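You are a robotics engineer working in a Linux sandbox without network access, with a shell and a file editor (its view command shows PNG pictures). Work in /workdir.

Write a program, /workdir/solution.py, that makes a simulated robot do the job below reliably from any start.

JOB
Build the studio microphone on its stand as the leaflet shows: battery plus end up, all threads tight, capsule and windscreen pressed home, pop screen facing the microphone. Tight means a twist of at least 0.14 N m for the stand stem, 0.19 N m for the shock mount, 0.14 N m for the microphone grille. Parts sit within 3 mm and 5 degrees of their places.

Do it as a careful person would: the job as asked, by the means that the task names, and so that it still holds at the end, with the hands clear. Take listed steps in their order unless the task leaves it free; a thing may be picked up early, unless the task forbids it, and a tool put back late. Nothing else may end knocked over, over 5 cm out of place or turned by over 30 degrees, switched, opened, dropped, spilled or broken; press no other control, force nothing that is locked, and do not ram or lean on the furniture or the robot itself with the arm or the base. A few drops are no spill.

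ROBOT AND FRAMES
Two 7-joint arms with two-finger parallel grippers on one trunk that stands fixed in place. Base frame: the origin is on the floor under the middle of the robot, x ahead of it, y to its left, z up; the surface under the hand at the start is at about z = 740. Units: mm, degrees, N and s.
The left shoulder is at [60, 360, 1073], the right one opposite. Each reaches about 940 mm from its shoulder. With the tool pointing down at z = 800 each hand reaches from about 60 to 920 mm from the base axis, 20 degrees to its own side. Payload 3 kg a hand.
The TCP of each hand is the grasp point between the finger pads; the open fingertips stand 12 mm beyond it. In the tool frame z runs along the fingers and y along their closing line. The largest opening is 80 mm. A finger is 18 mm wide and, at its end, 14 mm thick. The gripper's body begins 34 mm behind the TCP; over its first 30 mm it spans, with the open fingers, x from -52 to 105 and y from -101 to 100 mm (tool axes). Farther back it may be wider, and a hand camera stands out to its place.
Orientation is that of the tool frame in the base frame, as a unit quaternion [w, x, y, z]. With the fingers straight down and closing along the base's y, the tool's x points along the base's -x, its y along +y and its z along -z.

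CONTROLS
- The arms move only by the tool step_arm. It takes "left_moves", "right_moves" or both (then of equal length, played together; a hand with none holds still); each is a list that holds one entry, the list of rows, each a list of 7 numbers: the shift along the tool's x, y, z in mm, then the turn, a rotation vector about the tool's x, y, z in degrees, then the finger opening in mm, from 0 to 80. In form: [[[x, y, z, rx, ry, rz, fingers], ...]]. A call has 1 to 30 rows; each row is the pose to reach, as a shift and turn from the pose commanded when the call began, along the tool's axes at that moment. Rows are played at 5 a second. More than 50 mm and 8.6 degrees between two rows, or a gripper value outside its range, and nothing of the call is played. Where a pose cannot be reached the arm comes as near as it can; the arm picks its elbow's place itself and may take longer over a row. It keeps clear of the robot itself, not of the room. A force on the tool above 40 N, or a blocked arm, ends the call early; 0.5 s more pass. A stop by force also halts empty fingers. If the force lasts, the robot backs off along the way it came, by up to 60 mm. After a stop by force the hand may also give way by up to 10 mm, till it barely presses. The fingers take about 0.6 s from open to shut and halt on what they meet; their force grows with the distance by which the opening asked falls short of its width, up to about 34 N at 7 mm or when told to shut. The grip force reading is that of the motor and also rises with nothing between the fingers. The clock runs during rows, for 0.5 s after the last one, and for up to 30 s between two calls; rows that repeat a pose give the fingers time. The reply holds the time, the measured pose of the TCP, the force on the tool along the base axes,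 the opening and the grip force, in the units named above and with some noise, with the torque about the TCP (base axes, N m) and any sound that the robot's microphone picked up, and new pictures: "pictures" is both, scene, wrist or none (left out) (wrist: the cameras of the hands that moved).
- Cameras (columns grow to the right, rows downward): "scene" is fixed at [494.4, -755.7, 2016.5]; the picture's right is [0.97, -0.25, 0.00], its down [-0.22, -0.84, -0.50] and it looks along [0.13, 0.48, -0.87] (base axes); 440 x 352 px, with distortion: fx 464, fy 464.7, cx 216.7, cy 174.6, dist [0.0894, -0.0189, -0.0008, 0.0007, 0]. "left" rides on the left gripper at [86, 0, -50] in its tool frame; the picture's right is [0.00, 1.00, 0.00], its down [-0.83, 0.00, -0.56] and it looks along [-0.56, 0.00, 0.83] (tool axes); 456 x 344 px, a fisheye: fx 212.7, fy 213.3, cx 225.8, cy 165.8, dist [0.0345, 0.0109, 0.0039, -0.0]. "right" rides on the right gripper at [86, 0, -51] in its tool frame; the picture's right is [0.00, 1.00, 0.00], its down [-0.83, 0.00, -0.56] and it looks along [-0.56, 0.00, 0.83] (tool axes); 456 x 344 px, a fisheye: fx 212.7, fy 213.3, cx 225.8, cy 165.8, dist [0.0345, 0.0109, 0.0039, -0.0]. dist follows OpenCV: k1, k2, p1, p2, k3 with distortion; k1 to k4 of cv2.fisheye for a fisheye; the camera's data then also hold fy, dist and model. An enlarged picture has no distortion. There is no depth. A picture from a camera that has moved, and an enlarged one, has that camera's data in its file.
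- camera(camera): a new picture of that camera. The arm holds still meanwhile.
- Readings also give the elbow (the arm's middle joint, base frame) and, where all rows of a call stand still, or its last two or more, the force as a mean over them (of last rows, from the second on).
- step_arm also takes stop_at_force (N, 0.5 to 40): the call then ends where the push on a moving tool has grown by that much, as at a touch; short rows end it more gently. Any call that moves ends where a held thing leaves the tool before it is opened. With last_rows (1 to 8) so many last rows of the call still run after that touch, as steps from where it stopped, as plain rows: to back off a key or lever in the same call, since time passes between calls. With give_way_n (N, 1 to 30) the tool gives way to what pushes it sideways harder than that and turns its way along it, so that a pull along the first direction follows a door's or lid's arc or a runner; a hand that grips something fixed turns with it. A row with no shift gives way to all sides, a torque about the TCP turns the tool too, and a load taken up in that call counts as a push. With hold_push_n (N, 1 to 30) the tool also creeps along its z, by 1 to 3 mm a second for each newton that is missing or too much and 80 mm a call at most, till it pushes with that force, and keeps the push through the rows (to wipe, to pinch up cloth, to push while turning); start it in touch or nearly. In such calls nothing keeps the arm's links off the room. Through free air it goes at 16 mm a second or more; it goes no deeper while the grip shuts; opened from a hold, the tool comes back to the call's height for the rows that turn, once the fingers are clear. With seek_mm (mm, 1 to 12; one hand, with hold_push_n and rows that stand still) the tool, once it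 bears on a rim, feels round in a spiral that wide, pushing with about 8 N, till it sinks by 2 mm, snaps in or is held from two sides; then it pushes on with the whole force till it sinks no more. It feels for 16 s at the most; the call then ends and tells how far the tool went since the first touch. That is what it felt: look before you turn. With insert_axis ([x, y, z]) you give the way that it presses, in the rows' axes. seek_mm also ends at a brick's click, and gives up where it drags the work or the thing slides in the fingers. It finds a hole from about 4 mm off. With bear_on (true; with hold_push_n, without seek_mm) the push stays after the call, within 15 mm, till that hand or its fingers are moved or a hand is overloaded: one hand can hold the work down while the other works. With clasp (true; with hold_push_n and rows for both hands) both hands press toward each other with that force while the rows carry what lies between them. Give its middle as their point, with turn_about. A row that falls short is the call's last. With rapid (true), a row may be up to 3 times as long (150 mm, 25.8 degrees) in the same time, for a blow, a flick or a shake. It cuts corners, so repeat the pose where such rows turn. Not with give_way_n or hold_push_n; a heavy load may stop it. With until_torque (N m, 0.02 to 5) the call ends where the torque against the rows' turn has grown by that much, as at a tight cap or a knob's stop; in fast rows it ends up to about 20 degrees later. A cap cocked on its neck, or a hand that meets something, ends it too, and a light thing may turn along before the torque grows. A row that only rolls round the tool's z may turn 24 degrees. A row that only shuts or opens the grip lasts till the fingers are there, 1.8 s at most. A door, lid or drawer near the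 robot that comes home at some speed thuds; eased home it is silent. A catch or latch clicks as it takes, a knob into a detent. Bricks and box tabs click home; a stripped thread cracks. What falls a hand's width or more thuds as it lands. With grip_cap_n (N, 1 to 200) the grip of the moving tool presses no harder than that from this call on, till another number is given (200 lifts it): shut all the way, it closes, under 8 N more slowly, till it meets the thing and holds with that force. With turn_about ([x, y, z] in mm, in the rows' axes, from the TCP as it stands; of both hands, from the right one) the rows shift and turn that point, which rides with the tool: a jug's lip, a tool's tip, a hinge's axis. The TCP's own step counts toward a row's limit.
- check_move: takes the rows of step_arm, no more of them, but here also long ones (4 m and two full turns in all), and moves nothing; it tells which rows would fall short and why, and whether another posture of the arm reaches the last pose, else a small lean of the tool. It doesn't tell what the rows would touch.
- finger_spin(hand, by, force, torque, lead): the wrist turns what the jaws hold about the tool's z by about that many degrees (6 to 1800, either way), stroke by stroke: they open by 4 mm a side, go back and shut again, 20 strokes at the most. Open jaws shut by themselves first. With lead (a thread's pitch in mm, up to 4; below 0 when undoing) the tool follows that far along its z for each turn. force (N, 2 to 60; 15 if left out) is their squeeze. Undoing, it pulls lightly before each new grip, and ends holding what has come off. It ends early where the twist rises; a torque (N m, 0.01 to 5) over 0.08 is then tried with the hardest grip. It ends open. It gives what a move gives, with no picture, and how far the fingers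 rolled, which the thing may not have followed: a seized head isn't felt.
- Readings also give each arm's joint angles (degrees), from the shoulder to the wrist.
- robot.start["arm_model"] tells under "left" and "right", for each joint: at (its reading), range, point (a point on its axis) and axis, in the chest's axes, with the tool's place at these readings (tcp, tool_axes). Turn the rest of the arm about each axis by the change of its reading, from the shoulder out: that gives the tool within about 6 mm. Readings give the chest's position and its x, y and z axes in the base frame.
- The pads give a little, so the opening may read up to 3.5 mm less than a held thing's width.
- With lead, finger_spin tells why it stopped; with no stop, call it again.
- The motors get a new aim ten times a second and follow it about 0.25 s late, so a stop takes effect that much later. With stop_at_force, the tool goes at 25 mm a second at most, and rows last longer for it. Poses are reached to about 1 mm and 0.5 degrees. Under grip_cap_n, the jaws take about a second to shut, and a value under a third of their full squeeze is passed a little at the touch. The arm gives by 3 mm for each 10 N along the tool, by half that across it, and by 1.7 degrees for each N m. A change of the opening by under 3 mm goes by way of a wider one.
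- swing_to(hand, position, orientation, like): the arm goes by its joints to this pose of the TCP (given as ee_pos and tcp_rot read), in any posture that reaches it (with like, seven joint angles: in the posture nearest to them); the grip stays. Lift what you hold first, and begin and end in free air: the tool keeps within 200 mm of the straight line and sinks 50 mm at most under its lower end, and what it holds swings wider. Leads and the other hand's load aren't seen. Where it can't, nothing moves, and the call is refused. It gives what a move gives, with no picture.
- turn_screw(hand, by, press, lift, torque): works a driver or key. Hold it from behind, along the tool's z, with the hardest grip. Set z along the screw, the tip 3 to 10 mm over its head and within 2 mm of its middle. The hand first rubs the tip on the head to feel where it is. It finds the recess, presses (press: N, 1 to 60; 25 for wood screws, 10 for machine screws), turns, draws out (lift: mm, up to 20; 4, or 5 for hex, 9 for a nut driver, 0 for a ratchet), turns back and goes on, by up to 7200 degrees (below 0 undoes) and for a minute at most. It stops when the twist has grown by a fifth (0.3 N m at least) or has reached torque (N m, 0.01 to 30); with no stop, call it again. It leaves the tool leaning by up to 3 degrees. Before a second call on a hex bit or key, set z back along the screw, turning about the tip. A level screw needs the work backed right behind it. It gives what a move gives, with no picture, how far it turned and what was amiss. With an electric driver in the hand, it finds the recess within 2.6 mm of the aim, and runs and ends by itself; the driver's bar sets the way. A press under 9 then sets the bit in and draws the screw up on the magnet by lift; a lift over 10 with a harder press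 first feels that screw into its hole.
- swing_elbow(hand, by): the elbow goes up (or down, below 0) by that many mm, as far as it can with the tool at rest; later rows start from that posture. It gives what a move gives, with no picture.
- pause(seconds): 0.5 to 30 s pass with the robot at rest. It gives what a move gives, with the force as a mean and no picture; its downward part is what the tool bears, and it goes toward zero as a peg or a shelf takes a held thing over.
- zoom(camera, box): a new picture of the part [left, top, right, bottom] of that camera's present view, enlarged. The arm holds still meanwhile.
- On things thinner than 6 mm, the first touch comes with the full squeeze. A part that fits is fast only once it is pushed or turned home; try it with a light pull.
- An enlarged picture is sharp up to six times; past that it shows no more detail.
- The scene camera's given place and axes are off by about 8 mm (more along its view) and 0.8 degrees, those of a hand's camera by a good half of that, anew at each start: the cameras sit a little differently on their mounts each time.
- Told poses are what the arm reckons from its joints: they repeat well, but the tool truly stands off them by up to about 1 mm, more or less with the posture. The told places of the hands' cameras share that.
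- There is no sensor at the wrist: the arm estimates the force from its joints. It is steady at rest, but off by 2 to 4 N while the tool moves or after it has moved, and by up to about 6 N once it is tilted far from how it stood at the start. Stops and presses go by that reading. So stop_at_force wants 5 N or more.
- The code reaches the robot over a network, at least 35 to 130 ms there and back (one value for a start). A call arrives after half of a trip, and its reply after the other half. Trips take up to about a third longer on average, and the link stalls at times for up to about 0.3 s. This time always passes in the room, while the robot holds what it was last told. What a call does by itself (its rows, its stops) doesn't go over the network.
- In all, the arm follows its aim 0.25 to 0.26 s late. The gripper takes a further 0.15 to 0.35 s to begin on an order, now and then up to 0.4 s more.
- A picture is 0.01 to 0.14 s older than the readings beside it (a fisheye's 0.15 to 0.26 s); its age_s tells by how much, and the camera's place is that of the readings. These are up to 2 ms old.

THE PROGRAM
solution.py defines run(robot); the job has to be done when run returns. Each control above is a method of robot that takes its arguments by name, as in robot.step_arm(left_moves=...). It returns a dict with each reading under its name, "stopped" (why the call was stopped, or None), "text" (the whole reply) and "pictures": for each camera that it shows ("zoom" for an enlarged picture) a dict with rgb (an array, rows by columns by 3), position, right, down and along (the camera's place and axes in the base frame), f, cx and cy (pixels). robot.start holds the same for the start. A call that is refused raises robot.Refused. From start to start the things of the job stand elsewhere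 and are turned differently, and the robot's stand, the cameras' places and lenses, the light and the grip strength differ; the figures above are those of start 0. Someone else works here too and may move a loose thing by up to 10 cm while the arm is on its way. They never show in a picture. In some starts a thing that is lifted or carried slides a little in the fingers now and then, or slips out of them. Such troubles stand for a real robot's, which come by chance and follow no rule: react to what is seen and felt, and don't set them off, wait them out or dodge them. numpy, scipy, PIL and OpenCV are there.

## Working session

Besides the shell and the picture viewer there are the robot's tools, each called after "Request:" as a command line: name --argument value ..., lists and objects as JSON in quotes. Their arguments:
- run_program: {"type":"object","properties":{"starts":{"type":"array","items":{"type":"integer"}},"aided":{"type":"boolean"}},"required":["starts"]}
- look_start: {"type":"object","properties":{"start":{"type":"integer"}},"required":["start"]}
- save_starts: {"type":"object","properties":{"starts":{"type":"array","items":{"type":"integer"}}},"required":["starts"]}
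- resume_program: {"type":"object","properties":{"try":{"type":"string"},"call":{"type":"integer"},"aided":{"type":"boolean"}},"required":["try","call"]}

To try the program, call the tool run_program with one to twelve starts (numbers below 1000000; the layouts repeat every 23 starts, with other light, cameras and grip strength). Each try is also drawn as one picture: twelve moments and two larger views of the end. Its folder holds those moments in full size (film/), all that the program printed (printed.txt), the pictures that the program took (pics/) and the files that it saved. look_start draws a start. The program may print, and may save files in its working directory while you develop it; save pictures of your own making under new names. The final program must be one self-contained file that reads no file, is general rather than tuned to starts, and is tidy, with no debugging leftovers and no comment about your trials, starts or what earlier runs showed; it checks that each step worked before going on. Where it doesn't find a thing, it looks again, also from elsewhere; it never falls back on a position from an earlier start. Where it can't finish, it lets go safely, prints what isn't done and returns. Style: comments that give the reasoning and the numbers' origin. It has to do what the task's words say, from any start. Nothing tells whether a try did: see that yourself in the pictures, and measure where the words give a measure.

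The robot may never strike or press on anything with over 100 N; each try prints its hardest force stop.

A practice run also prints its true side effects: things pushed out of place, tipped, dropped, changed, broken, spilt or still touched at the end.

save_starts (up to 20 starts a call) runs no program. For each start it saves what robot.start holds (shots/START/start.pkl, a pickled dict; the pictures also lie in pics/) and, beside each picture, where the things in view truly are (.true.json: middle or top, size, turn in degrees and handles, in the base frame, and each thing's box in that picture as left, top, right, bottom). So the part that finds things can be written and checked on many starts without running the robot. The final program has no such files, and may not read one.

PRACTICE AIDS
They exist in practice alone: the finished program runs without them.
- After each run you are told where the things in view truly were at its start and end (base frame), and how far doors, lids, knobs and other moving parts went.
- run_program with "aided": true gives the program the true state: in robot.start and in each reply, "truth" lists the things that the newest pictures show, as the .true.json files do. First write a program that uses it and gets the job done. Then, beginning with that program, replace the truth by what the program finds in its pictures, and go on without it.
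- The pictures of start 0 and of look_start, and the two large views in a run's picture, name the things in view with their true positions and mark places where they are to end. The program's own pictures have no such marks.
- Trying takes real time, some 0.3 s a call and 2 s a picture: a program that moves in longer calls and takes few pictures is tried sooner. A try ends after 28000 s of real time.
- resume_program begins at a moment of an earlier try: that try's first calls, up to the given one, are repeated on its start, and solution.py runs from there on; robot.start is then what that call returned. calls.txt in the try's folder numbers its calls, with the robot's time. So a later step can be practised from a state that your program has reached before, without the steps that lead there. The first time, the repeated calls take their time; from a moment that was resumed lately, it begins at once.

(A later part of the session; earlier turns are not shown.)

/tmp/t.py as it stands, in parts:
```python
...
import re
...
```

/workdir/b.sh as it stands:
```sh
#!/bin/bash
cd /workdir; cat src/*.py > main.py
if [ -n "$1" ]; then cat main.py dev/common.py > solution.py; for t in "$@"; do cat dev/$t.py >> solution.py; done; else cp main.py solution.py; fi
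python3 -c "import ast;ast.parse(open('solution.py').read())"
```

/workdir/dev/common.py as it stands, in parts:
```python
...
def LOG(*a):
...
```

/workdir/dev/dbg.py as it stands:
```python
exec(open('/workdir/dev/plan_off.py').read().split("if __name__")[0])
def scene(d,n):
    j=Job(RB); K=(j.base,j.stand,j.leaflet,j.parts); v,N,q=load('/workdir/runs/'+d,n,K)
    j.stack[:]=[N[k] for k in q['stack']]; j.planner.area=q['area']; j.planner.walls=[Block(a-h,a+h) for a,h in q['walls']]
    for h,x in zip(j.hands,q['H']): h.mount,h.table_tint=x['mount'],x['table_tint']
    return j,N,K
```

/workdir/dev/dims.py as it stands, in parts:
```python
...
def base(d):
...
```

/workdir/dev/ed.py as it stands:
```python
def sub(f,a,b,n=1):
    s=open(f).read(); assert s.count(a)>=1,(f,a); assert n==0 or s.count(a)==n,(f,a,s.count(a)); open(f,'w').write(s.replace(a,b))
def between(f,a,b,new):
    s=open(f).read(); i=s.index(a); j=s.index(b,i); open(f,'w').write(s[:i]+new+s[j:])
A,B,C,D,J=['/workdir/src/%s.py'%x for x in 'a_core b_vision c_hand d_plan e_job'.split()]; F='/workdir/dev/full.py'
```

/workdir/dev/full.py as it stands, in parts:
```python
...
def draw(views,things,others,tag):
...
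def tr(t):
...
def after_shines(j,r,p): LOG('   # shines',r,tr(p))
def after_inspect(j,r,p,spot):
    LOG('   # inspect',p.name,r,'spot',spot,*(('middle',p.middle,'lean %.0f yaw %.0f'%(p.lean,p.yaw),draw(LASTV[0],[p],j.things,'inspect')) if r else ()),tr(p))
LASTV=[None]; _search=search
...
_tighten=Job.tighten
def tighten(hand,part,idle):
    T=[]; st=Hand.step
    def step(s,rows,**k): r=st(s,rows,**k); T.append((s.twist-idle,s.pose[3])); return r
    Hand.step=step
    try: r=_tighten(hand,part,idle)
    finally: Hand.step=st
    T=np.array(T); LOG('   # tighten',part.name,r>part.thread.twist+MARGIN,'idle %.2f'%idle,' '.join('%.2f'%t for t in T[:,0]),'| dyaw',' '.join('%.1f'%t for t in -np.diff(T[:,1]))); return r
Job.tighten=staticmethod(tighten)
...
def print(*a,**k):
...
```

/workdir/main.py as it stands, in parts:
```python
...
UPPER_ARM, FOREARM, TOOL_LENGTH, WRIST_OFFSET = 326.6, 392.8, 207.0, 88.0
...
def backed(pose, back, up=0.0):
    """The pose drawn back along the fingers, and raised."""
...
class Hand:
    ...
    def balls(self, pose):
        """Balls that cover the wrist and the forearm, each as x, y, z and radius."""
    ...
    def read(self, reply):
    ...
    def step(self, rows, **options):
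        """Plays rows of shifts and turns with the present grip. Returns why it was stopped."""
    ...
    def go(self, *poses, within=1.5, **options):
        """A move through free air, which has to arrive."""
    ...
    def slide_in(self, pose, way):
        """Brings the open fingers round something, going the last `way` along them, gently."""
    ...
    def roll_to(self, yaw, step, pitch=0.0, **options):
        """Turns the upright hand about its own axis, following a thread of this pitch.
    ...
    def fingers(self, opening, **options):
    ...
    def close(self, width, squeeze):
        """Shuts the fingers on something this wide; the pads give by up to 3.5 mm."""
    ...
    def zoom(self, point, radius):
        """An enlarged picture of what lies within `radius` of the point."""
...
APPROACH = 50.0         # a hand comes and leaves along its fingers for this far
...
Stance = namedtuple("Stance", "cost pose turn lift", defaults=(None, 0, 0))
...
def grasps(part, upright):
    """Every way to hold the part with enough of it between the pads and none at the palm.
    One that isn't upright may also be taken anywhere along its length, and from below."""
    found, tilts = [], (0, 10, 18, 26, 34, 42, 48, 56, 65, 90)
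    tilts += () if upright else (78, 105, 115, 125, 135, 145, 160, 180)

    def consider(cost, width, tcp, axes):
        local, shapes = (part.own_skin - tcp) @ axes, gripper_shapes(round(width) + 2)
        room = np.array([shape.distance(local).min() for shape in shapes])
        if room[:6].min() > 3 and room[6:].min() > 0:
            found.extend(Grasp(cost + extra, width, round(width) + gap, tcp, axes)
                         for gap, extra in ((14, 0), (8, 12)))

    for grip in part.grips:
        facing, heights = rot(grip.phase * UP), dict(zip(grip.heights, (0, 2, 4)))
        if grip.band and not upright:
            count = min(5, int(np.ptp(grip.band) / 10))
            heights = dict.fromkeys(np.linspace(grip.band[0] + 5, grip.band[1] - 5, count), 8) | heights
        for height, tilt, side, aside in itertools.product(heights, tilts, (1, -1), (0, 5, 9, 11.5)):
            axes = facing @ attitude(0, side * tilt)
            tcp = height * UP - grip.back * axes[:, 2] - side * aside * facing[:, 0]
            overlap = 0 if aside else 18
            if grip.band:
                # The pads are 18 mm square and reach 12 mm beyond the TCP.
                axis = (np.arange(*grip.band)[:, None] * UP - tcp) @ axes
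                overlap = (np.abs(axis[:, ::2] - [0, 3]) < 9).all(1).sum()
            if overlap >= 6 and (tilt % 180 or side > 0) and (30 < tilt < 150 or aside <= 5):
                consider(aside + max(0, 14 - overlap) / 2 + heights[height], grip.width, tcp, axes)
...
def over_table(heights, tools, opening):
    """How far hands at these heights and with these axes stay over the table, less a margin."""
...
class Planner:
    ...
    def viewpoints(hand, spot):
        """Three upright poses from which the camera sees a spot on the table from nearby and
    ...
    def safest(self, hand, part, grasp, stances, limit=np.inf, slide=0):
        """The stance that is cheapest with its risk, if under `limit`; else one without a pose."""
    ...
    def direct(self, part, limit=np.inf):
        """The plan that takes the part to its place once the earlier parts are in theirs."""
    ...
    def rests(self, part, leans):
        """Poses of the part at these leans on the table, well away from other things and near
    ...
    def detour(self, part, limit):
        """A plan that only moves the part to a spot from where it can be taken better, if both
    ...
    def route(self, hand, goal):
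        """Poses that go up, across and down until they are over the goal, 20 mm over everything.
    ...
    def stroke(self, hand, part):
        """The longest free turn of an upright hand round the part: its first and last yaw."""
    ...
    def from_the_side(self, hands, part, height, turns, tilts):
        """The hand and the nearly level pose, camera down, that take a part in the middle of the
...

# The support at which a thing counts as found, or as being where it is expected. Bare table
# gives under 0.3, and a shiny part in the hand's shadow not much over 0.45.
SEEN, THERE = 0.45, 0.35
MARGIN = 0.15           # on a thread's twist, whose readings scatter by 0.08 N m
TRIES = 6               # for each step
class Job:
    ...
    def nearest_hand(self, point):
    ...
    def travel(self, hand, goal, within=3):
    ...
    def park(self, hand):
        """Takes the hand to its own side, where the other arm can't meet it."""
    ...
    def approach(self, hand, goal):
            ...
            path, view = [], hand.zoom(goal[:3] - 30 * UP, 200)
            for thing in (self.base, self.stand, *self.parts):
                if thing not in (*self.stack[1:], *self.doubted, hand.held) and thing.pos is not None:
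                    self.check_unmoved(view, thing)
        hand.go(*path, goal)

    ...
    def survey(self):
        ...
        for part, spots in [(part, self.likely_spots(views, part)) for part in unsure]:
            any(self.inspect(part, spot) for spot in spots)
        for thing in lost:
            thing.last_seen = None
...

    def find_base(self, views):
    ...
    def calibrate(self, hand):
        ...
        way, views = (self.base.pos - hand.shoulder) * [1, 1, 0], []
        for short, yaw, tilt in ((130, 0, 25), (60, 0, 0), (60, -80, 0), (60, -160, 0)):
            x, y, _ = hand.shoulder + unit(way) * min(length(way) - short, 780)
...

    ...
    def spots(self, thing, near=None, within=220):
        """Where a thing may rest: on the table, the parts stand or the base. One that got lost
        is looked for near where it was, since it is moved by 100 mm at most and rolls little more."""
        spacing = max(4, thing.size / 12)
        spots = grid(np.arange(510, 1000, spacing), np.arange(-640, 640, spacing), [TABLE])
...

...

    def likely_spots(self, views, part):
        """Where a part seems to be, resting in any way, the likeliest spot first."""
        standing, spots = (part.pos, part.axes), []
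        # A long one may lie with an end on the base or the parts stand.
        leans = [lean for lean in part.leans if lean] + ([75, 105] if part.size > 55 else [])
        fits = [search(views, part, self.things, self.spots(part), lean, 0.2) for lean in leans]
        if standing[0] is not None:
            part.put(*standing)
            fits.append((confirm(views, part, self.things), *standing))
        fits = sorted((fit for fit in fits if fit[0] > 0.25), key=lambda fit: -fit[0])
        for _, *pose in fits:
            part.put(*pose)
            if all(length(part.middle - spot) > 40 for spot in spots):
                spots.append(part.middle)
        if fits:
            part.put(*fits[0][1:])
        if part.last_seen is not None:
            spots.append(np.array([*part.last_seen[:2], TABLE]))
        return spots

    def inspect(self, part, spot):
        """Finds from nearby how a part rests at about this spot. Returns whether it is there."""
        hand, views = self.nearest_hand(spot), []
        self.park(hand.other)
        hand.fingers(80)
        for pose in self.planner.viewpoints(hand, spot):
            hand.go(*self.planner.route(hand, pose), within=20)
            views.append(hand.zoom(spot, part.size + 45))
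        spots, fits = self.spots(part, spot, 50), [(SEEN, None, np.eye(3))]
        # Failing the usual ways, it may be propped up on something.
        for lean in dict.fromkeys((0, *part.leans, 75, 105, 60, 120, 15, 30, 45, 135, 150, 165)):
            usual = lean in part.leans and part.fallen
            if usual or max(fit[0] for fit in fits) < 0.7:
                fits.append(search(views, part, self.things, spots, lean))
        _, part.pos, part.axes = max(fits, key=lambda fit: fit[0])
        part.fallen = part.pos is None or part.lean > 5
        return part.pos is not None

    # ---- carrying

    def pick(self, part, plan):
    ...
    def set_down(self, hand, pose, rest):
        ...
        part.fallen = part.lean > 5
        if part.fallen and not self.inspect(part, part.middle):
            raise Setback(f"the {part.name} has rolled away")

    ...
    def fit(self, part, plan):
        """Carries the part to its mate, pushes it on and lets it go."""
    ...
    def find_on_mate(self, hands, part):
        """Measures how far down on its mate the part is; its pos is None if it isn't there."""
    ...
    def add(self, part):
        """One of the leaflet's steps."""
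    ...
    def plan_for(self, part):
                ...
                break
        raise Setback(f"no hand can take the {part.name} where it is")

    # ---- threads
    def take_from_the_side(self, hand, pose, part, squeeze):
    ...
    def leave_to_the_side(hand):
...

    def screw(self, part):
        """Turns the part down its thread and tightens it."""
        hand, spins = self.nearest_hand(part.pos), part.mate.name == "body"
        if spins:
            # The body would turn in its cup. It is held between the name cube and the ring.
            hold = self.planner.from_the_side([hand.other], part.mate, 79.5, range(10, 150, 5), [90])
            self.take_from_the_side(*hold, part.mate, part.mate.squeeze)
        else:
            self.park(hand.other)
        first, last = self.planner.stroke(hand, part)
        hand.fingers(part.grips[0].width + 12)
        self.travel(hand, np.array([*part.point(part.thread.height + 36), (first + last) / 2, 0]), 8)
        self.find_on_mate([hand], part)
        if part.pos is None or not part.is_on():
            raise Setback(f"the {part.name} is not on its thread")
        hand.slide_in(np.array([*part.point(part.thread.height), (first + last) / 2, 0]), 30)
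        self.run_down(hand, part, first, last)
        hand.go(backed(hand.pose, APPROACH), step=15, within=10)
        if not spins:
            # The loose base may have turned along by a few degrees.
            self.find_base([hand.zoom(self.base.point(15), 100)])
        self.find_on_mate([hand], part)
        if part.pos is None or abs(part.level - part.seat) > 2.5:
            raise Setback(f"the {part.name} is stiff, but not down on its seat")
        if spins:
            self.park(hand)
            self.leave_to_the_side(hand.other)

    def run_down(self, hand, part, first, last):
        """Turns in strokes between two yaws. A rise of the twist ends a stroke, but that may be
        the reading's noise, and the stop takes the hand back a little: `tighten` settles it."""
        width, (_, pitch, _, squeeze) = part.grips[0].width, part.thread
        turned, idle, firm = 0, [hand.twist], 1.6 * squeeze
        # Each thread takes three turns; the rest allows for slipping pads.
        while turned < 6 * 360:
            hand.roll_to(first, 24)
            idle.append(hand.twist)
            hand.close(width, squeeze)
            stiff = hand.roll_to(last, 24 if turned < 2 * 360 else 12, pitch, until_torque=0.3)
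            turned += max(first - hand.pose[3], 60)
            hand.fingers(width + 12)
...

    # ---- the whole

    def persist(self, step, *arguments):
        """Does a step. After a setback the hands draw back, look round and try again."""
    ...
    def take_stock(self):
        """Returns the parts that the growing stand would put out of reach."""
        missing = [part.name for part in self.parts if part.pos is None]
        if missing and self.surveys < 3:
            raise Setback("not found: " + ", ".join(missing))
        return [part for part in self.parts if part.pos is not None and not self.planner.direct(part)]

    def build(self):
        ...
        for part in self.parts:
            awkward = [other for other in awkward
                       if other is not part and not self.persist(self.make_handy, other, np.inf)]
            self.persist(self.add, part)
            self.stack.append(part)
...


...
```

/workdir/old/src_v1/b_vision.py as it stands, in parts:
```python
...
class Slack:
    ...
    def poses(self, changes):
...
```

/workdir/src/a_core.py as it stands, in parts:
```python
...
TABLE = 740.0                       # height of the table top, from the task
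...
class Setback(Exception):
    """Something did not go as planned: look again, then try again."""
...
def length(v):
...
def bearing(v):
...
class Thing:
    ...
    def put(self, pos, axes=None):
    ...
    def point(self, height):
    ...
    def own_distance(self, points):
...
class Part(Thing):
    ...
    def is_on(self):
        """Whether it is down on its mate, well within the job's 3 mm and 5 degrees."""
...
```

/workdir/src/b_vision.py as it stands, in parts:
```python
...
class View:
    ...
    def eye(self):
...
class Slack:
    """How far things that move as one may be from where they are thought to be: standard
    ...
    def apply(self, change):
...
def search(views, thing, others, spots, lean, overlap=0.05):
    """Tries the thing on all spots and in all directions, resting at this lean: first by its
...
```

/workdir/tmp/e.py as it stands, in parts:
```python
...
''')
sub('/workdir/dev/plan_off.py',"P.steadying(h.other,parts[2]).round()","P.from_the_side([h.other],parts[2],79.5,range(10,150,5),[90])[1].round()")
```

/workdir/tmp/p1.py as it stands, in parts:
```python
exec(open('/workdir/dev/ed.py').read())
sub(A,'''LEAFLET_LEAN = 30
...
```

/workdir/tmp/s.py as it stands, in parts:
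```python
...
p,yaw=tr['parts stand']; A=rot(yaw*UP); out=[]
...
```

View /workdir/tmp/m.jpg

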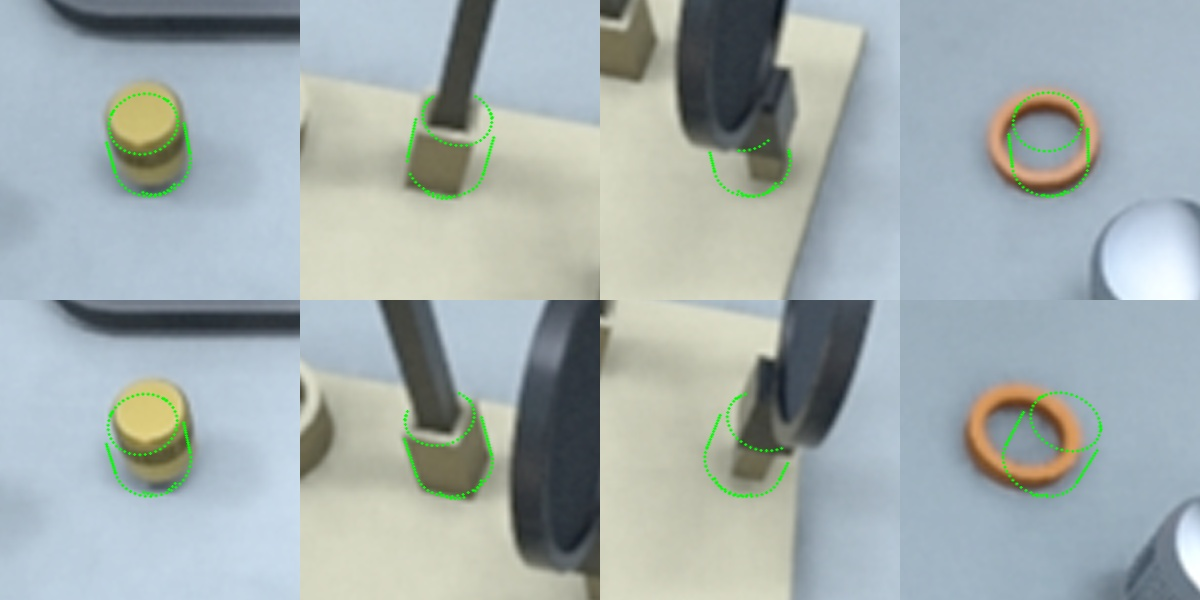

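```bash
cd /workdir && cat > tmp/p2.py <<'EOF'
exec(open('/workdir/dev/ed.py').read())
sub(J,'''# The support at which a thing counts as found, or as being where it is expected. Bare table
# gives under 0.3, and a shiny part in the hand's shadow not much over 0.45.
SEEN, THERE = 0.45, 0.35
''','''# The support at which a thing counts as found beyond doubt, as found, or as being where it is
# expected. Bare table gives under 0.3, clutter up to 0.5, and a shiny part in the hand's shadow
# not much over 0.45.
SURE, SEEN, THERE = 0.6, 0.45, 0.35
''')
sub(J,'''            any(self.inspect(part, spot) for spot in spots)
''','''            support = self.inspect(part, spots)
            if support < SURE and part.last_seen is not None:
                # It is not plainly near where it was, so the whole table is searched.
                part.last_seen = None
                self.inspect(part, self.likely_spots(views, part), support)
''')
between(J,'    def likely_spots(self, views, part):','    # ---- carrying','''    def likely_spots(self, views, part):
        """Where a part seems to be, resting in any way, the likeliest spot first."""
        known, spots = (part.pos, part.axes), []
        # A long one may lie with an end on the base or the parts stand.
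        leans = dict.fromkeys((0, *part.leans, *((75, 105) if part.size > 55 else ())))
        fits = [search(views, part, self.things, self.spots(part), lean, 0.2 if lean else 0.05)
                for lean in leans]
        fits = sorted((fit for fit in fits if fit[0] > 0.25), key=lambda fit: -fit[0])
        for _, *pose in fits:
            part.put(*pose)
            if all(length(part.middle - spot) > 40 for spot in spots):
                spots.append(part.middle)
        if part.last_seen is not None:
            spots.append(np.array([*part.last_seen[:2], TABLE]))
        # Till it has been inspected, the arms keep clear of where it most likely is.
        part.pos, part.axes = fits[0][1:] if fits and known[0] is None else known
        return spots

    def inspect(self, part, spots, support=0.0):
        """Looks at spots from nearby till it is sure how the part rests. `support` is that of
        an earlier inspection. Leaves the part at the best fit, and returns its support."""
        best = (support, part.pos, part.axes) if support else (0.0, None, np.eye(3))
        for spot in spots:
            if best[0] < SURE:
                best = max([best, *self.close_fits(part, spot)], key=lambda fit: fit[0])
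            _, part.pos, part.axes = best
        part.fallen = part.pos is None or part.lean > 5
        return best[0]

    def close_fits(self, part, spot):
        """The ways in which the part may rest at about this spot, as (support, pos, axes)."""
        hand, views, fits = self.nearest_hand(spot), [], []
        self.park(hand.other)
        hand.fingers(80)
        for pose in self.planner.viewpoints(hand, spot):
            hand.go(*self.planner.route(hand, pose), within=20)
            views.append(hand.zoom(spot, part.size + 45))
        # Failing the usual ways, it may be propped up on something.
        for lean in dict.fromkeys((0, *part.leans, 75, 105, 60, 120, 15, 30, 45, 135, 150, 165)):
            if (lean in part.leans and part.fallen) or all(fit[0] < 0.7 for fit in fits):
                fits.append(search(views, part, self.things, self.spots(part, spot, 50), lean))
        return [fit for fit in fits if fit[0] > SEEN]

''')
sub(J,"not self.inspect(part, part.middle):","not self.inspect(part, [part.middle]):")
sub(J,'''        raise Setback(f"no hand can take the {part.name} where it is")
''','''        # It may have been mistaken, so it is looked for anew on the whole table.
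        part.pos = part.last_seen = None
        raise Setback(f"no hand can take the {part.name} where it is")
''')
between(J,'    def screw(self, part):','    # ---- the whole','''    def screw(self, part):
        """Turns the part down its thread and tightens it."""
        hand, spins = self.nearest_hand(part.pos), part.mate.name == "body"
        if spins:
            # The body would turn in its cup. It is held between the name cube and the ring.
            turns = range(10, 150, 5)
            hold = self.planner.from_the_side([hand.other], part.mate, 79.5, turns, [90])
            self.take_from_the_side(*hold, part.mate, part.mate.squeeze)
        else:
            self.park(hand.other)
        first, last = self.planner.stroke(hand, part)
        yaw = max((first + last) / 2, min(first, last + 60))
        hand.fingers(part.grips[0].width + 12)
        self.travel(hand, np.array([*part.point(part.thread.height + APPROACH), yaw, 0]), 10)
        self.find_on_mate([hand], part)
        self.reach_round(hand, part, yaw)
        turned, twist, idle, firm = 0, 0, [], 1.6 * part.thread.squeeze
        while twist < part.thread.twist + MARGIN:
            # Each thread takes three turns; the rest allows for slipping pads.
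            if turned > 6 * 360:
                raise Setback(f"the {part.name} doesn't tighten")
            # Where the twist rose and then stayed, the pads were slipping.
            firm *= 1.25 if twist > 0.2 else 1
            turned += self.run_down(hand, part, first, last, 3 * 360 - turned, idle)
            self.draw_off(hand, part, yaw)
            self.reach_round(hand, part, yaw)
            twist = self.tighten(hand, part, firm, np.mean(idle))
        self.draw_off(hand, part, yaw)
        if part.pos is None or abs(part.level - part.seat) > 2.5:
            raise Setback(f"the {part.name} is stiff, but not down on its seat")
        if spins:
            self.park(hand)
            self.leave_to_the_side(hand.other)

    @staticmethod
    def reach_round(hand, part, yaw):
        if part.pos is None or not part.is_on():
            raise Setback(f"the {part.name} is not on its thread")
        hand.slide_in(np.array([*part.point(part.thread.height), yaw, 0]), 30)

    def draw_off(self, hand, part, yaw):
        """Lifts the open hand off the part and measures anew, since the loose base may have
        turned along, and pads that slip may have pushed it aside."""
        above = backed(hand.pose, APPROACH)
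        hand.go(above, np.array([*above[:3], yaw, 0]), step=15, within=10)
        if hand.other.pose[4] < 45:
            self.find_base([hand.zoom(self.base.point(15), 100)])
        self.find_on_mate([hand], part)

    @staticmethod
    def run_down(hand, part, first, last, most, idle):
        """Turns in strokes between two yaws, by `most` degrees or till the twist rises, and
        returns how far. The twists read with open fingers are added to `idle`.

        The strokes are slow, since the arm stops a quarter of a second late. The rise may be
        the reading's noise, and the stop takes the hand back a little: `tighten` settles it."""
        width, turned = part.grips[0].width, 0
        while True:
            hand.roll_to(first, 24)
            idle.append(hand.twist)
            hand.close(width, part.thread.squeeze)
            stiff = hand.roll_to(last, 7, part.thread.pitch, until_torque=0.3)
            turned += max(first - hand.pose[3], 60)
            hand.fingers(width + 12)
            idle.append(hand.twist)
            if stiff or turned > most:
                return turned

    @staticmethod
    def tighten(hand, part, squeeze, idle):
        """Turns on in small steps till the twist is well over what the job asks, or is plainly
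        not rising. Returns its highest mean over three readings. The pads slip before the
        loose base turns along, at 0.7 N m."""
        hand.close(part.grips[0].width, squeeze)
        twists, highest = [0, 0], 0
        for count in range(30):
            hand.step([(0, 0, 0, 0, 0, 2 if twists[-1] < 0.2 else 1)])
            twists.append(hand.twist - idle)
            highest = max(highest, np.mean(twists[-3:]))
            # At first the thread is only stiff, which noise could pass off as its end.
            enough = part.thread.twist + MARGIN + (0.1 if count < 8 else 0)
            if highest > enough or (count > 8 and np.mean(twists[-5:]) < 0.12):
                break
        hand.fingers(part.grips[0].width + 12)
        return highest

''')
sub(J,'''        """Returns the parts that the growing stand would put out of reach."""
''','''        """Returns the parts that are best moved before the stand grows and gets in the way,
        each with what that may cost."""
''')
sub(J,'''        return [part for part in self.parts if part.pos is not None and not self.planner.direct(part)]
''','''        plans = {part: self.planner.direct(part) for part in self.parts if part.pos is not None}
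        return {part: plan.cost - 70 if plan else np.inf
                for part, plan in plans.items() if not plan or plan.cost > 150}
''')
sub(J,'''            awkward = [other for other in awkward
                       if other is not part and not self.persist(self.make_handy, other, np.inf)]
''','''            awkward = {other: limit for other, limit in awkward.items()
                       if other is not part and not self.persist(self.make_handy, other, limit)}
''')
between(F,'def after_inspect','LASTV=','''def after_inspect(j,r,p,spots,*a):
    LOG('   # inspect',p.name,'%.2f'%r,'spots',*spots,*(('middle',p.middle,'lean %.0f yaw %.0f'%(p.lean,p.yaw),draw(LASTV[0],[p],j.things,'inspect')) if r else ()),tr(p))
''')
sub(F,'def tighten(hand,part,idle):','def tighten(hand,part,squeeze,idle):')
sub(F,'r=_tighten(hand,part,idle)','r=_tighten(hand,part,squeeze,idle)')
sub(F,"T=np.array(T); LOG","T=np.array(T)[1:-1]; LOG")
EOF
python3 tmp/p2.py && ./b.sh full && cat dev/plan_off.py; grep -h "tighten" runs/040_start7[269]/log.txt runs/040_start8[7]/log.txt runs/040_start90/log.txt | cut -c1-200
```

```text
exec(open('/workdir/dev/off.py').read())
TT=json.load(open('/workdir/tmp/truth.json')); LF=json.load(open('/workdir/tmp/leaf.json'))
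class RB: start=pickle.load(open('/workdir/shots/7/start.pkl','rb'))
def world(s):
    L,R=Hand(RB,'left'),Hand(RB,'right'); L.other,R.other=R,L
    base,stand,leaf,parts=make_kit(); O=[base,stand,leaf,*parts]; N={t.name:t for t in O}
    for ss in (s,s+23):
        for k,t in TT.get(str(ss),{}).items():
            if k in TRUE: N[TRUE[k]].put([*t['centre'][:2],t['foot_top_z'][0]],rot(t['yaw']*UP))
    if stand.pos is None and parts[9].pos is not None: stand.put(parts[9].pos-parts[9].axes@HOLDER,parts[9].axes)
    x,y,yaw=LF[str(s)]; leaf.put([x,y,740],rot(yaw*UP)@rot([0,30,0]))
    P=Planner((L,R),O,parts); P.fence_in()
    P.foreign=np.vstack([Lathe([(0,0),(r,0),(r,h),(0,h)],at=base.pos+[dx,dy,0]).skin() for dx,dy,r,h in((40,-500,25,150),(-60,-540,30,18),(45,-590,19,118))])
    return P,base,stand,parts
def ps(P,p):
    w=P.walls; P.walls=[]; f=min(P.room(p.hand,backed(st.pose,b),p.grasp.opening,P.foreign) for st in (p.pick,p.place) for b in (0,50)); P.walls=w
    return '%s %3.0f pick y%.0f t%.0f  place y%.0f t%.0f  tcp %s op %d lift %d'%(p.hand.side[0],p.cost,*p.pick.pose[3:],*p.place.pose[3:],p.grasp.tcp.round().astype(int)[::2],p.grasp.opening-p.grasp.width,p.place.lift)+(' FOREIGN %.0f'%f if f<25 else '')
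if __name__=='__main__':
  for s in map(int,sys.argv[1:]):
    P,base,stand,parts=world(s); print('== layout',s,base.pos,[t.name for t in parts if t.pos is None]); t0=time.time()
    awkward=[p for p in parts if p.pos is not None and not P.direct(p)]; print('  awkward',[p.name for p in awkward],'%.0fs'%(time.time()-t0))
    for part in parts:
        t0=time.time()
        for a in list(awkward):
            d=P.detour(a,np.inf)
            if d: print('  EARLY',a.name,a.pos,'->',d[1][0].round(),'lean %.0f'%np.degrees(np.arccos(d[1][1][2,2])),ps(P,d[0]),'%.0fs'%(time.time()-t0)); a.put(*d[1]); awkward.remove(a)
        if part in awkward: awkward.remove(part)
        if part.pos is not None:
            p=P.direct(part); d=p and P.detour(part,p.cost-70)
            if d: print('  RELAY',part.name,part.pos,'->',d[1][0].round(),ps(P,d[0]),'instead of',ps(P,p)); part.put(*d[1]); p=P.direct(part)
            if p: print('  %-11s'%part.name,ps(P,p),'D%.0f'%length((part.pos-p.hand.shoulder)[:2]),'%.0fs'%(time.time()-t0),flush=True)
            else: print('  FAIL',part.name,part.pos,'%.0fs'%(time.time()-t0),flush=True)
        part.put(*part.place(part.stop))
        if part.thread:
            h=min(P.hands,key=lambda h:length(part.pos-h.shoulder))
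            try: print('     arc',h.side[0],np.round(P.stroke(h,part)),P.from_the_side([h.other],parts[2],79.5,range(10,150,5),[90])[1].round() if part.name=='grille' else '')
            except Setback as e: print('  FAIL',e)
        part.put(*part.place(part.seat))
   # tighten stem True idle 0.09 0.19 0.17 0.21 0.52 | dyaw 2.0 1.9 0.7
   # tighten stem True idle 0.06 0.23 0.27 0.28 0.28 0.31 0.30 | dyaw 0.8 1.3 0.6 1.2 1.1
   # tighten shock mount True idle 0.10 0.19 0.17 0.14 0.25 0.23 0.28 0.37 0.44 | dyaw 1.9 2.0 2.1 0.9 1.1 0.9 1.0
   # tighten shock mount False idle 0.10 0.23 0.27 0.24 0.25 0.19 0.22 0.25 0.39 0.36 0.20 0.14 0.20 0.19 0.02 -0.14 | dyaw 1.3 1.0 1.2 0.6 1.8 1.2 0.9 1.0 1.4 0.8 2.0 1.1 2.3 2.1
   # tighten shock mount True idle 0.07 0.00 0.03 0.32 0.33 0.36 0.38 | dyaw 1.9 2.1 1.1 1.1 0.7
   # tighten grille True idle 0.08 0.17 0.12 0.10 0.14 0.16 0.13 0.14 0.26 0.29 0.25 0.23 0.46 | dyaw 1.8 1.9 2.2 1.7 2.1 2.0 1.9 1.2 0.9 0.9 1.0
   # tighten grille True idle -0.01 0.45 0.40 0.44 | dyaw 0.9 1.1
   # tighten stem True idle 0.06 0.48 0.48 | dyaw 0.9
   # tighten stem True idle 0.13 0.20 0.16 0.06 0.14 0.15 0.32 0.25 0.41 | dyaw 1.1 1.8 2.0 2.3 1.9 1.1 0.7
   # tighten shock mount True idle 0.14 0.11 0.48 0.73 | dyaw 1.3 0.5
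   # tighten shock mount True idle 0.09 0.12 0.04 0.25 0.27 0.29 0.29 0.38 0.25 0.29 0.15 0.32 0.49 0.45 | dyaw 1.9 1.9 1.2 1.1 1.1 0.6 1.2 1.1 1.1 1.6 0.7 1.0
   # tighten grille True idle 0.07 0.29 0.27 0.30 0.32 | dyaw 1.2 0.9 1.2
   # tighten grille True idle 0.01 0.48 0.33 0.32 | dyaw 1.2 1.1
   # tighten stem True idle 0.15 0.33 0.46 0.49 | dyaw 0.8 0.8
   # tighten stem True idle 0.14 0.25 0.21 0.17 0.26 0.58 | dyaw 1.0 1.2 1.8 0.5
   # tighten shock mount False idle 0.12 0.08 0.04 0.07 0.19 -0.03 0.08 0.07 0.10 0.07 0.05 | dyaw 2.1 1.8 1.8 2.2 2.0 1.9 2.2 1.7 2.3
   # tighten shock mount True idle 0.12 0.61 0.66 | dyaw 0.8
   # tighten shock mount True idle 0.10 0.11 0.11 0.26 0.27 0.31 0.32 0.42 | dyaw 1.9 2.1 1.1 0.8 1.1 1.1
   # tighten grille True idle 0.17 0.28 0.17 0.10 0.10 -0.01 0.05 0.28 0.30 0.26 0.12 0.39 0.33 0.30 | dyaw 1.2 2.2 2.3 1.9 2.0 1.9 0.8 1.1 1.0 1.8 0.8 1.0
   # tighten grille True idle 0.25 0.03 0.24 0.30 0.13 0.05 0.22 0.18 0.07 0.23 0.33 0.35 | dyaw 1.9 0.7 1.2 1.6 2.1 1.1 2.0 2.2 0.8 1.0
   # tighten stem True idle 0.03 0.17 0.14 0.11 0.44 0.45 | dyaw 2.1 1.8 1.5 1.2
   # tighten stem True idle 0.05 0.19 0.21 0.42 0.39 | dyaw 1.5 0.7 0.8
   # tighten shock mount True idle 0.03 0.06 0.10 0.17 0.10 0.12 0.17 0.36 0.65 | dyaw 2.1 1.6 2.0 2.1 2.0 1.6 0.6
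   # tighten shock mount True idle 0.03 0.17 0.20 0.21 0.28 0.33 0.30 0.34 0.38 | dyaw 2.1 1.1 0.6 1.1 1.0 0.9 1.1
   # tighten grille True idle -0.11 0.30 0.38 0.45 | dyaw 1.1 0.4
   # tighten grille True idle -0.11 0.23 0.24 0.29 0.41 | dyaw 0.8 0.9 1.4
   # tighten stem True idle -0.01 0.23 0.25 0.34 0.39 | dyaw 0.6 1.1 0.7
   # tighten stem True idle -0.01 0.20 0.18 0.28 0.42 | dyaw 1.9 1.8 0.7
   # tighten shock mount False idle 0.04 0.17 0.14 0.15 0.02 -0.03 -0.03 -0.08 -0.02 0.21 0.18 | dyaw 2.2 1.9 2.1 1.9 2.0 2.3 1.6 1.7 1.0
   # tighten shock mount True idle 0.03 0.40 0.39 0.34 | dyaw 1.4 0.8
   # tighten shock mount True idle 0.04 0.29 0.26 0.28 0.26 0.26 0.19 0.28 0.24 0.21 0.21 0.19 0.22 0.19 0.06 0.01 0.19 0.57 0.60 | dyaw 1.1 1.0 0.6 1.1 1.2 1.9 1.1 1.0 1.1 1.3 1.8 1.1 2.1 2.1 2.0 1.0
   # tighten grille True idle 0.00 0.51 0.56 | dyaw 0.9
   # tighten grille True idle -0.00 0.24 0.20 0.15 0.02 0.14 0.29 0.31 0.30 | dyaw 0.7 1.4 2.2 1.6 2.0 1.1 0.6
```

```bash
cd /workdir && cat > tmp/p3.py <<'EOF'
exec(open('/workdir/dev/ed.py').read())
sub(J,'if hand.other.pose[4] < 45:','if part.mate.name != "body":')
sub(J,'part.point(part.thread.height + APPROACH), yaw, 0]), 10)','part.point(part.thread.height + 36), yaw, 0]), 8)')
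P='/workdir/dev/plan_off.py'
sub(P,"awkward=[p for p in parts if p.pos is not None and not P.direct(p)]; print('  awkward',[p.name for p in awkward],","plans={p:P.direct(p) for p in parts if p.pos is not None}; awkward={p:q.cost-70 if q else np.inf for p,q in plans.items() if not q or q.cost>150}; print('  awkward',[(p.name,round(min(c,1e3))) for p,c in awkward.items()],")
sub(P,"d=P.detour(a,np.inf)\n","d=a is not part and P.detour(a,awkward[a])\n")
sub(P,"awkward.remove(a)","awkward.pop(a)")
sub(P,"awkward.remove(part)","awkward.pop(part)")
EOF
python3 tmp/p3.py && ./b.sh full && export OMP_NUM_THREADS=1 OPENBLAS_NUM_THREADS=1 && (timeout 560 python3 dev/plan_off.py 0 1 2 3 4 5 6 7 8 9 10 > tmp/po1.txt 2>&1 & timeout 560 python3 dev/plan_off.py 11 12 13 14 15 16 17 18 19 20 21 22 > tmp/po2.txt 2>&1; wait); grep -h "==\|awkward\|EARLY\|RELAY\|FAIL\|FOREIGN\|Error" tmp/po1.txt tmp/po2.txt | cut -c1-220
```

```text
== layout 0 [ 740. -125.  740.] []
  awkward [('ring', 90)] 13s
  EARLY ring [739. 210. 740.] -> [599.  46. 740.] lean 0 l  28 pick y70 t0  place y-45 t0  tcp [ 0 14] op 14 lift 0 4s
== layout 1 [740.  25. 740.] []
  awkward [('capsule', 100)] 15s
  EARLY capsule [ 806. -232.  749.] -> [581.  94. 740.] lean 0 r  58 pick y83 t-26  place y55 t-26  tcp [ 0 24] op 13 lift 0 8s
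== layout 2 [740.  25. 740.] []
  awkward [] 12s
== layout 3 [790.  75. 740.] []
  awkward [('grille', 1000)] 12s
  EARLY grille [911. 130. 740.] -> [635. 115. 740.] lean 0 l  68 pick y-187 t-34  place y-50 t-34  tcp [ 0 40] op 13 lift 0 4s
  pop screen  r  62 pick y6 t18  place y0 t18  tcp [  0 101] op 14 lift 0 FOREIGN 3 D781 0s
== layout 4 [740.  75. 740.] []
  awkward [] 16s
== layout 5 [740. -25. 740.] []
  awkward [] 15s
  pop screen  r  44 pick y0 t0  place y0 t0  tcp [  0 101] op 14 lift 0 FOREIGN 12 D760 0s
== layout 6 [740. -25. 740.] []
  awkward [] 12s
== layout 7 [740.  75. 740.] []
  awkward [('capsule', 1000)] 9s
  EARLY capsule [875.  -3. 740.] -> [573. -91. 740.] lean 0 l  94 pick y-198 t-34  place y-90 t-34  tcp [12 24] op 13 lift 0 2s
== layout 8 [740. -25. 740.] []
  awkward [('capsule', 1000)] 12s
  EARLY capsule [841. -29. 740.] -> [582.  85. 740.] lean 0 r  49 pick y177 t-26  place y40 t-26  tcp [ 0 24] op 13 lift 0 3s
  pop screen  r  35 pick y10 t0  place y0 t0  tcp [  0 101] op 14 lift 0 FOREIGN 19 D730 0s
== layout 9 [740.  25. 740.] []
  awkward [] 13s
== layout 10 [740.  75. 740.] []
  awkward [] 12s
== layout 11 [790.  25. 740.] []
  awkward [('grille', 1000)] 13s
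  EARLY grille [897.  80. 740.] -> [639. 131. 740.] lean 0 l  71 pick y-192 t-34  place y-5 t-34  tcp [ 0 40] op 13 lift 0 5s
== layout 12 [790.  25. 740.] []
  awkward [] 16s
== layout 13 [790.  25. 740.] []
  awkward [] 15s
== layout 14 [790.  25. 740.] []
  awkward [] 15s
== layout 15 [740. 175. 740.] []
  awkward [] 10s
== layout 16 [740.  25. 740.] []
  awkward [] 17s
  pop screen  r  42 pick y-8 t0  place y0 t0  tcp [  0 101] op 14 lift 0 FOREIGN 14 D696 0s
== layout 17 [740.  25. 740.] []
  awkward [] 17s
== layout 18 [740. -25. 740.] []
  awkward [] 11s
== layout 19 [740.  25. 740.] []
  awkward [('ring', 103)] 13s
  EARLY ring [869. 186. 740.] -> [576.  42. 740.] lean 0 l  59 pick y-140 t-26  place y45 t-26  tcp [ 0 16] op 14 lift 0 1s
== layout 20 [740.  75. 740.] []
  awkward [] 10s
== layout 21 [740.  75. 740.] []
  awkward [] 11s
  pop screen  r  44 pick y12 t0  place y0 t0  tcp [  0 101] op 14 lift 0 FOREIGN 18 D678 0s
== layout 22 [740. -25. 740.] []
  awkward [] 19s
```

```bash
cd /workdir; awk 'length>100{print FILENAME":"FNR": "length": "$0}' src/*.py; python3 -m pyflakes main.py 2>&1 | head; python3 - <<'EOF'
import re,ast
s=open('/workdir/main.py').read(); t=ast.parse(s)
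names=set()
for n in ast.walk(t):
    if isinstance(n,(ast.FunctionDef,ast.ClassDef)): names.add(n.name)
    if isinstance(n,ast.Attribute) and isinstance(n.ctx,ast.Store): names.add(n.attr)
    if isinstance(n,ast.Name) and isinstance(n.ctx,ast.Store): names.add(n.id)
    if isinstance(n,ast.arg): names.add(n.arg)
print([k for k in names if len(re.findall(r'\b'+k+r'\b',s))<2])
EOF
grep -n "#" main.py | grep -i "run\b\|trial\|start \|layout\|measured\|showed\|found"
```

```text
src/a_core.py:246: 103:             points, tangents, behind = points[clear], tangents[clear], (points[:, None] - sight)[clear]
src/b_vision.py:164: 102:         slack.apply(changes[np.argmax(score * np.exp(-0.02 * ((changes / slack.sigma) ** 2).sum(1)))])
src/c_hand.py:79: 101:         for way, bulge in ((offset, side), (side, -offset), (-side, offset))[:3 if bend < 25 else 1]:
src/c_hand.py:82: 103:             balls += [(*wrist, 60), (*(wrist + 80 * bulge), 52), (*(wrist + 80 * bulge + arm / 4), 38),
src/d_plan.py:31: 104:             heights = dict.fromkeys(np.linspace(grip.band[0] + 5, grip.band[1] - 5, count), 8) | heights
src/d_plan.py:32: 101:         for height, tilt, side, aside in itertools.product(heights, tilts, (1, -1), (0, 5, 9, 11.5)):
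src/d_plan.py:64: 103:     return heights - TABLE + (tools[..., 2, :] @ points.T - np.where(points[:, 2] > -30, 1, 5)).min(-1)
src/d_plan.py:92: 102:         room = min(over_table(pose[2], axes, opening), (balls[:, 2] - balls[:, 3]).min() - 10 - TABLE)
src/d_plan.py:167: 101:         return [Stance(costs[i], poses[i], turns[i]) for i in np.argsort(costs) if costs[i] < np.inf]
src/d_plan.py:189: 102:         for (i, grasp), hand in itertools.product(enumerate(grasps(part, part.lean < 5)), self.hands):
src/d_plan.py:199: 102:             pick = self.safest(hand, part, grasp, picks[i, hand], limit - grasp.cost - places[0].cost)
src/e_job.py:45: 102:                 if thing not in (*self.stack[1:], *self.doubted, hand.held) and thing.pos is not None:
src/e_job.py:136: 101:             hand.go(np.array([x, y, TABLE + 195, bearing(way) + yaw * hand.outward, tilt]), within=5)
src/e_job.py:159: 102:         is looked for near where it was, since it is moved by 100 mm at most and rolls little more."""
src/e_job.py:331: 101:         held = Slack([part], (1, 0.5, 1), (0.4, 2 if slid.change.any() else 0.5, 0), frame, hand.pos)
python3.13: No module named pyflakes
[]
260:# All sizes were measured by fitting these shapes to close pictures from several sides.
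952:HOVER = 20.0            # a part is first measured this far over its place
1305:# The support at which a thing counts as found beyond doubt, as found, or as being where it is
```

```bash
cd /workdir && cat > tmp/p4.py <<'EOF'
exec(open('/workdir/dev/ed.py').read())
sub(A,'''            points, tangents, behind = points[clear], tangents[clear], (points[:, None] - sight)[clear]
            rim = (self.own_distance(behind) > -0.03).all(1)
''','''            points, tangents, sight = points[clear], tangents[clear], sight[clear]
            rim = (self.own_distance(points[:, None] - sight) > -0.03).all(1)
''')
sub(B,'''        slack.apply(changes[np.argmax(score * np.exp(-0.02 * ((changes / slack.sigma) ** 2).sum(1)))])
''','''        prior = np.exp(-0.02 * ((changes / slack.sigma) ** 2).sum(1))
        slack.apply(changes[np.argmax(score * prior)])
''')
sub(C,'''        for way, bulge in ((offset, side), (side, -offset), (-side, offset))[:3 if bend < 25 else 1]:
            wrist = flange + WRIST_OFFSET * way
            arm = elbow - wrist
            balls += [(*wrist, 60), (*(wrist + 80 * bulge), 52), (*(wrist + 80 * bulge + arm / 4), 38),
''','''        rolled = [(side, -offset), (-side, offset)] if bend < 25 else []
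        for way, bulge in [(offset, side), *rolled]:
            wrist = flange + WRIST_OFFSET * way
            arm, beside = elbow - wrist, wrist + 80 * bulge
            balls += [(*wrist, 60), (*beside, 52), (*(beside + arm / 4), 38),
''')
sub(D,'''            count = min(5, int(np.ptp(grip.band) / 10))
            heights = dict.fromkeys(np.linspace(grip.band[0] + 5, grip.band[1] - 5, count), 8) | heights
        for height, tilt, side, aside in itertools.product(heights, tilts, (1, -1), (0, 5, 9, 11.5)):
''','''            low, high = grip.band
            along = np.linspace(low + 5, high - 5, min(5, int((high - low) / 10)))
            heights = dict.fromkeys(along, 8) | heights
        for height, tilt, side, aside in itertools.product(heights, tilts, (1, -1), asides):
''')
sub(D,'''    found, tilts = [], (0, 10, 18, 26, 34, 42, 48, 56, 65, 90)
''','''    found, asides, tilts = [], (0, 5, 9, 11.5), (0, 10, 18, 26, 34, 42, 48, 56, 65, 90)
''')
sub(D,'''    return heights - TABLE + (tools[..., 2, :] @ points.T - np.where(points[:, 2] > -30, 1, 5)).min(-1)
''','''    margins = np.where(points[:, 2] > -30, 1, 5)        # for the fingers, and for the rest
    return heights - TABLE + (tools[..., 2, :] @ points.T - margins).min(-1)
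''')
sub(D,'''        room = min(over_table(pose[2], axes, opening), (balls[:, 2] - balls[:, 3]).min() - 10 - TABLE)
''','''        room = min(over_table(pose[2], axes, opening),
                   (balls[:, 2] - balls[:, 3]).min() - 10 - TABLE)
''')
sub(D,'''        return [Stance(costs[i], poses[i], turns[i]) for i in np.argsort(costs) if costs[i] < np.inf]
''','''        return [Stance(costs[i], poses[i], turns[i])
                for i in np.argsort(costs) if costs[i] < np.inf]
''')
sub(D,'''        for (i, grasp), hand in itertools.product(enumerate(grasps(part, part.lean < 5)), self.hands):
''','''        holds = enumerate(grasps(part, part.lean < 5))
        for (i, grasp), hand in itertools.product(holds, self.hands):
''')
sub(D,'''            pick = self.safest(hand, part, grasp, picks[i, hand], limit - grasp.cost - places[0].cost)
''','''            pick = self.safest(hand, part, grasp, picks[i, hand],
                               limit - grasp.cost - places[0].cost)
''')
sub(J,'''            for thing in (self.base, self.stand, *self.parts):
                if thing not in (*self.stack[1:], *self.doubted, hand.held) and thing.pos is not None:
''','''            skipped = (self.leaflet, *self.stack[1:], *self.doubted, hand.held)
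            for thing in self.things:
                if thing not in skipped and thing.pos is not None:
''')
sub(J,'''            hand.go(np.array([x, y, TABLE + 195, bearing(way) + yaw * hand.outward, tilt]), within=5)
''','''            yaw = bearing(way) + turn * hand.outward
            hand.go(np.array([x, y, TABLE + 195, yaw, tilt]), within=5)
''')
sub(J,'for short, yaw, tilt in ((130, 0, 25)','for short, turn, tilt in ((130, 0, 25)')
sub(J,'''        """Where a thing may rest: on the table, the parts stand or the base. One that got lost
        is looked for near where it was, since it is moved by 100 mm at most and rolls little more."""
''','''        """Where a thing may rest: on the table, the parts stand or the base. One that got lost
        is first looked for near where it was: it is moved by 100 mm at most, or rolls a little."""
''')
sub(J,'''        held = Slack([part], (1, 0.5, 1), (0.4, 2 if slid.change.any() else 0.5, 0), frame, hand.pos)
''','''        swing = 2 if slid.change.any() else 0.5
        held = Slack([part], (1, 0.5, 1), (0.4, swing, 0), frame, hand.pos)
''')
EOF
python3 tmp/p4.py && ./b.sh full && awk 'length>100{print FILENAME":"FNR": "length": "$0}' src/*.py; export OMP_NUM_THREADS=1 OPENBLAS_NUM_THREADS=1; python3 dev/plan_off.py 7 > tmp/po3.txt & python3 dev/surv.py 040_start82 040_start90 040_start72 040_start87; wait; cat tmp/po3.txt; grep -A16 "== layout 7" tmp/po1.txt
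```

```text
040_start82 8 6 185
   leaf 0 352 tand 0.0 post 0.0 reen 0.0 stem 0.0 ount 0.0 body 0.0 cube 0.1 tery 0.0 ring 0.0 sule 234.9 ille 0.0 reen 0.0 353 53s
040_start90 8 6 363
   leaf 0 414 tand 0.0 post 0.0 reen 0.0 stem 0.0 ount 0.0 body 0.0 cube 0.0 tery 0.0 ring 0.0 sule 0.0 ille 0.0 reen 0.0 414 49s
040_start72 8 6 414
   leaf 0 414 tand 0.1 post 0.0 reen 0.0 stem 0.0 ount 0.0 body 0.0 cube 0.1 tery 0.0 ring 0.0 sule 0.0 ille 0.0 reen 0.0 414 49s
040_start87 8 6 414
   leaf 0 428 tand 0.1 post 0.1 reen 0.1 stem 0.0 ount 0.0 body 0.0 cube 0.0 tery 0.0 ring 0.0 sule 0.2 ille 0.0 reen 0.0 428 48s
== layout 7 [740.  75. 740.] []
  awkward [('capsule', 1000)] 11s
  EARLY capsule [875.  -3. 740.] -> [573. -91. 740.] lean 0 l  94 pick y-198 t-34  place y-90 t-34  tcp [12 24] op 13 lift 0 2s
  stem        l  11 pick y-41 t0  place y-40 t0  tcp [ 0 30] op 14 lift 0 D553 3s
     arc l [  75. -117.] 
  shock mount l  10 pick y-27 t0  place y-40 t0  tcp [ 0 44] op 14 lift 0 D602 0s
     arc l [  75. -117.] 
  body        l   7 pick y-32 t0  place y-40 t0  tcp [ 0 88] op 14 lift 0 D782 0s
  name cube   l  47 pick y29 t0  place y0 t0  tcp [ 0 30] op 14 lift 24 D691 1s
  battery     l  20 pick y-38 t0  place y-40 t0  tcp [ 0 49] op 13 lift 24 D643 4s
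  ring        l  23 pick y-20 t0  place y-40 t0  tcp [ 0 14] op 14 lift 0 D505 1s
  capsule     l  11 pick y-40 t0  place y-40 t0  tcp [ 0 24] op 13 lift 0 D683 0s
  grille      l  15 pick y-6 t0  place y-40 t0  tcp [ 0 40] op 13 lift 0 D672 2s
     arc l [  75. -117.] [739.  97. 897.  75.  90.]
  windscreen  l  10 pick y-10 t0  place y-40 t0  tcp [ 0 38] op 14 lift 0 D545 1s
  post        r  62 pick y7 t18  place y90 t18  tcp [  0 120] op 14 lift 0 D699 1s
  pop screen  r  45 pick y7 t0  place y0 t0  tcp [  0 101] op 14 lift 0 D666 0s
== layout 7 [740.  75. 740.] []
  awkward [('capsule', 1000)] 9s
  EARLY capsule [875.  -3. 740.] -> [573. -91. 740.] lean 0 l  94 pick y-198 t-34  place y-90 t-34  tcp [12 24] op 13 lift 0 2s
  stem        l  11 pick y-41 t0  place y-40 t0  tcp [ 0 30] op 14 lift 0 D553 2s
     arc l [  75. -117.] 
  shock mount l  10 pick y-27 t0  place y-40 t0  tcp [ 0 44] op 14 lift 0 D602 0s
     arc l [  75. -117.] 
  body        l   7 pick y-32 t0  place y-40 t0  tcp [ 0 88] op 14 lift 0 D782 0s
  name cube   l  47 pick y29 t0  place y0 t0  tcp [ 0 30] op 14 lift 24 D691 1s
  battery     l  20 pick y-38 t0  place y-40 t0  tcp [ 0 49] op 13 lift 24 D643 3s
  ring        l  23 pick y-20 t0  place y-40 t0  tcp [ 0 14] op 14 lift 0 D505 1s
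  capsule     l  11 pick y-40 t0  place y-40 t0  tcp [ 0 24] op 13 lift 0 D683 0s
  grille      l  15 pick y-6 t0  place y-40 t0  tcp [ 0 40] op 13 lift 0 D672 1s
     arc l [  75. -117.] [739.  97. 897.  75.  90.]
  windscreen  l  10 pick y-10 t0  place y-40 t0  tcp [ 0 38] op 14 lift 0 D545 1s
  post        r  62 pick y7 t18  place y90 t18  tcp [  0 120] op 14 lift 0 D699 0s
  pop screen  r  45 pick y7 t0  place y0 t0  tcp [  0 101] op 14 lift 0 D666 0s
```

```bash
cd /workdir && ./b.sh full && tail -3 solution.py
```

```text
        j.persist(j.add,p)
        j.stack.append(p); j.restack(); print('in place:',p.name)
    for h in j.hands: j.park(h)
```

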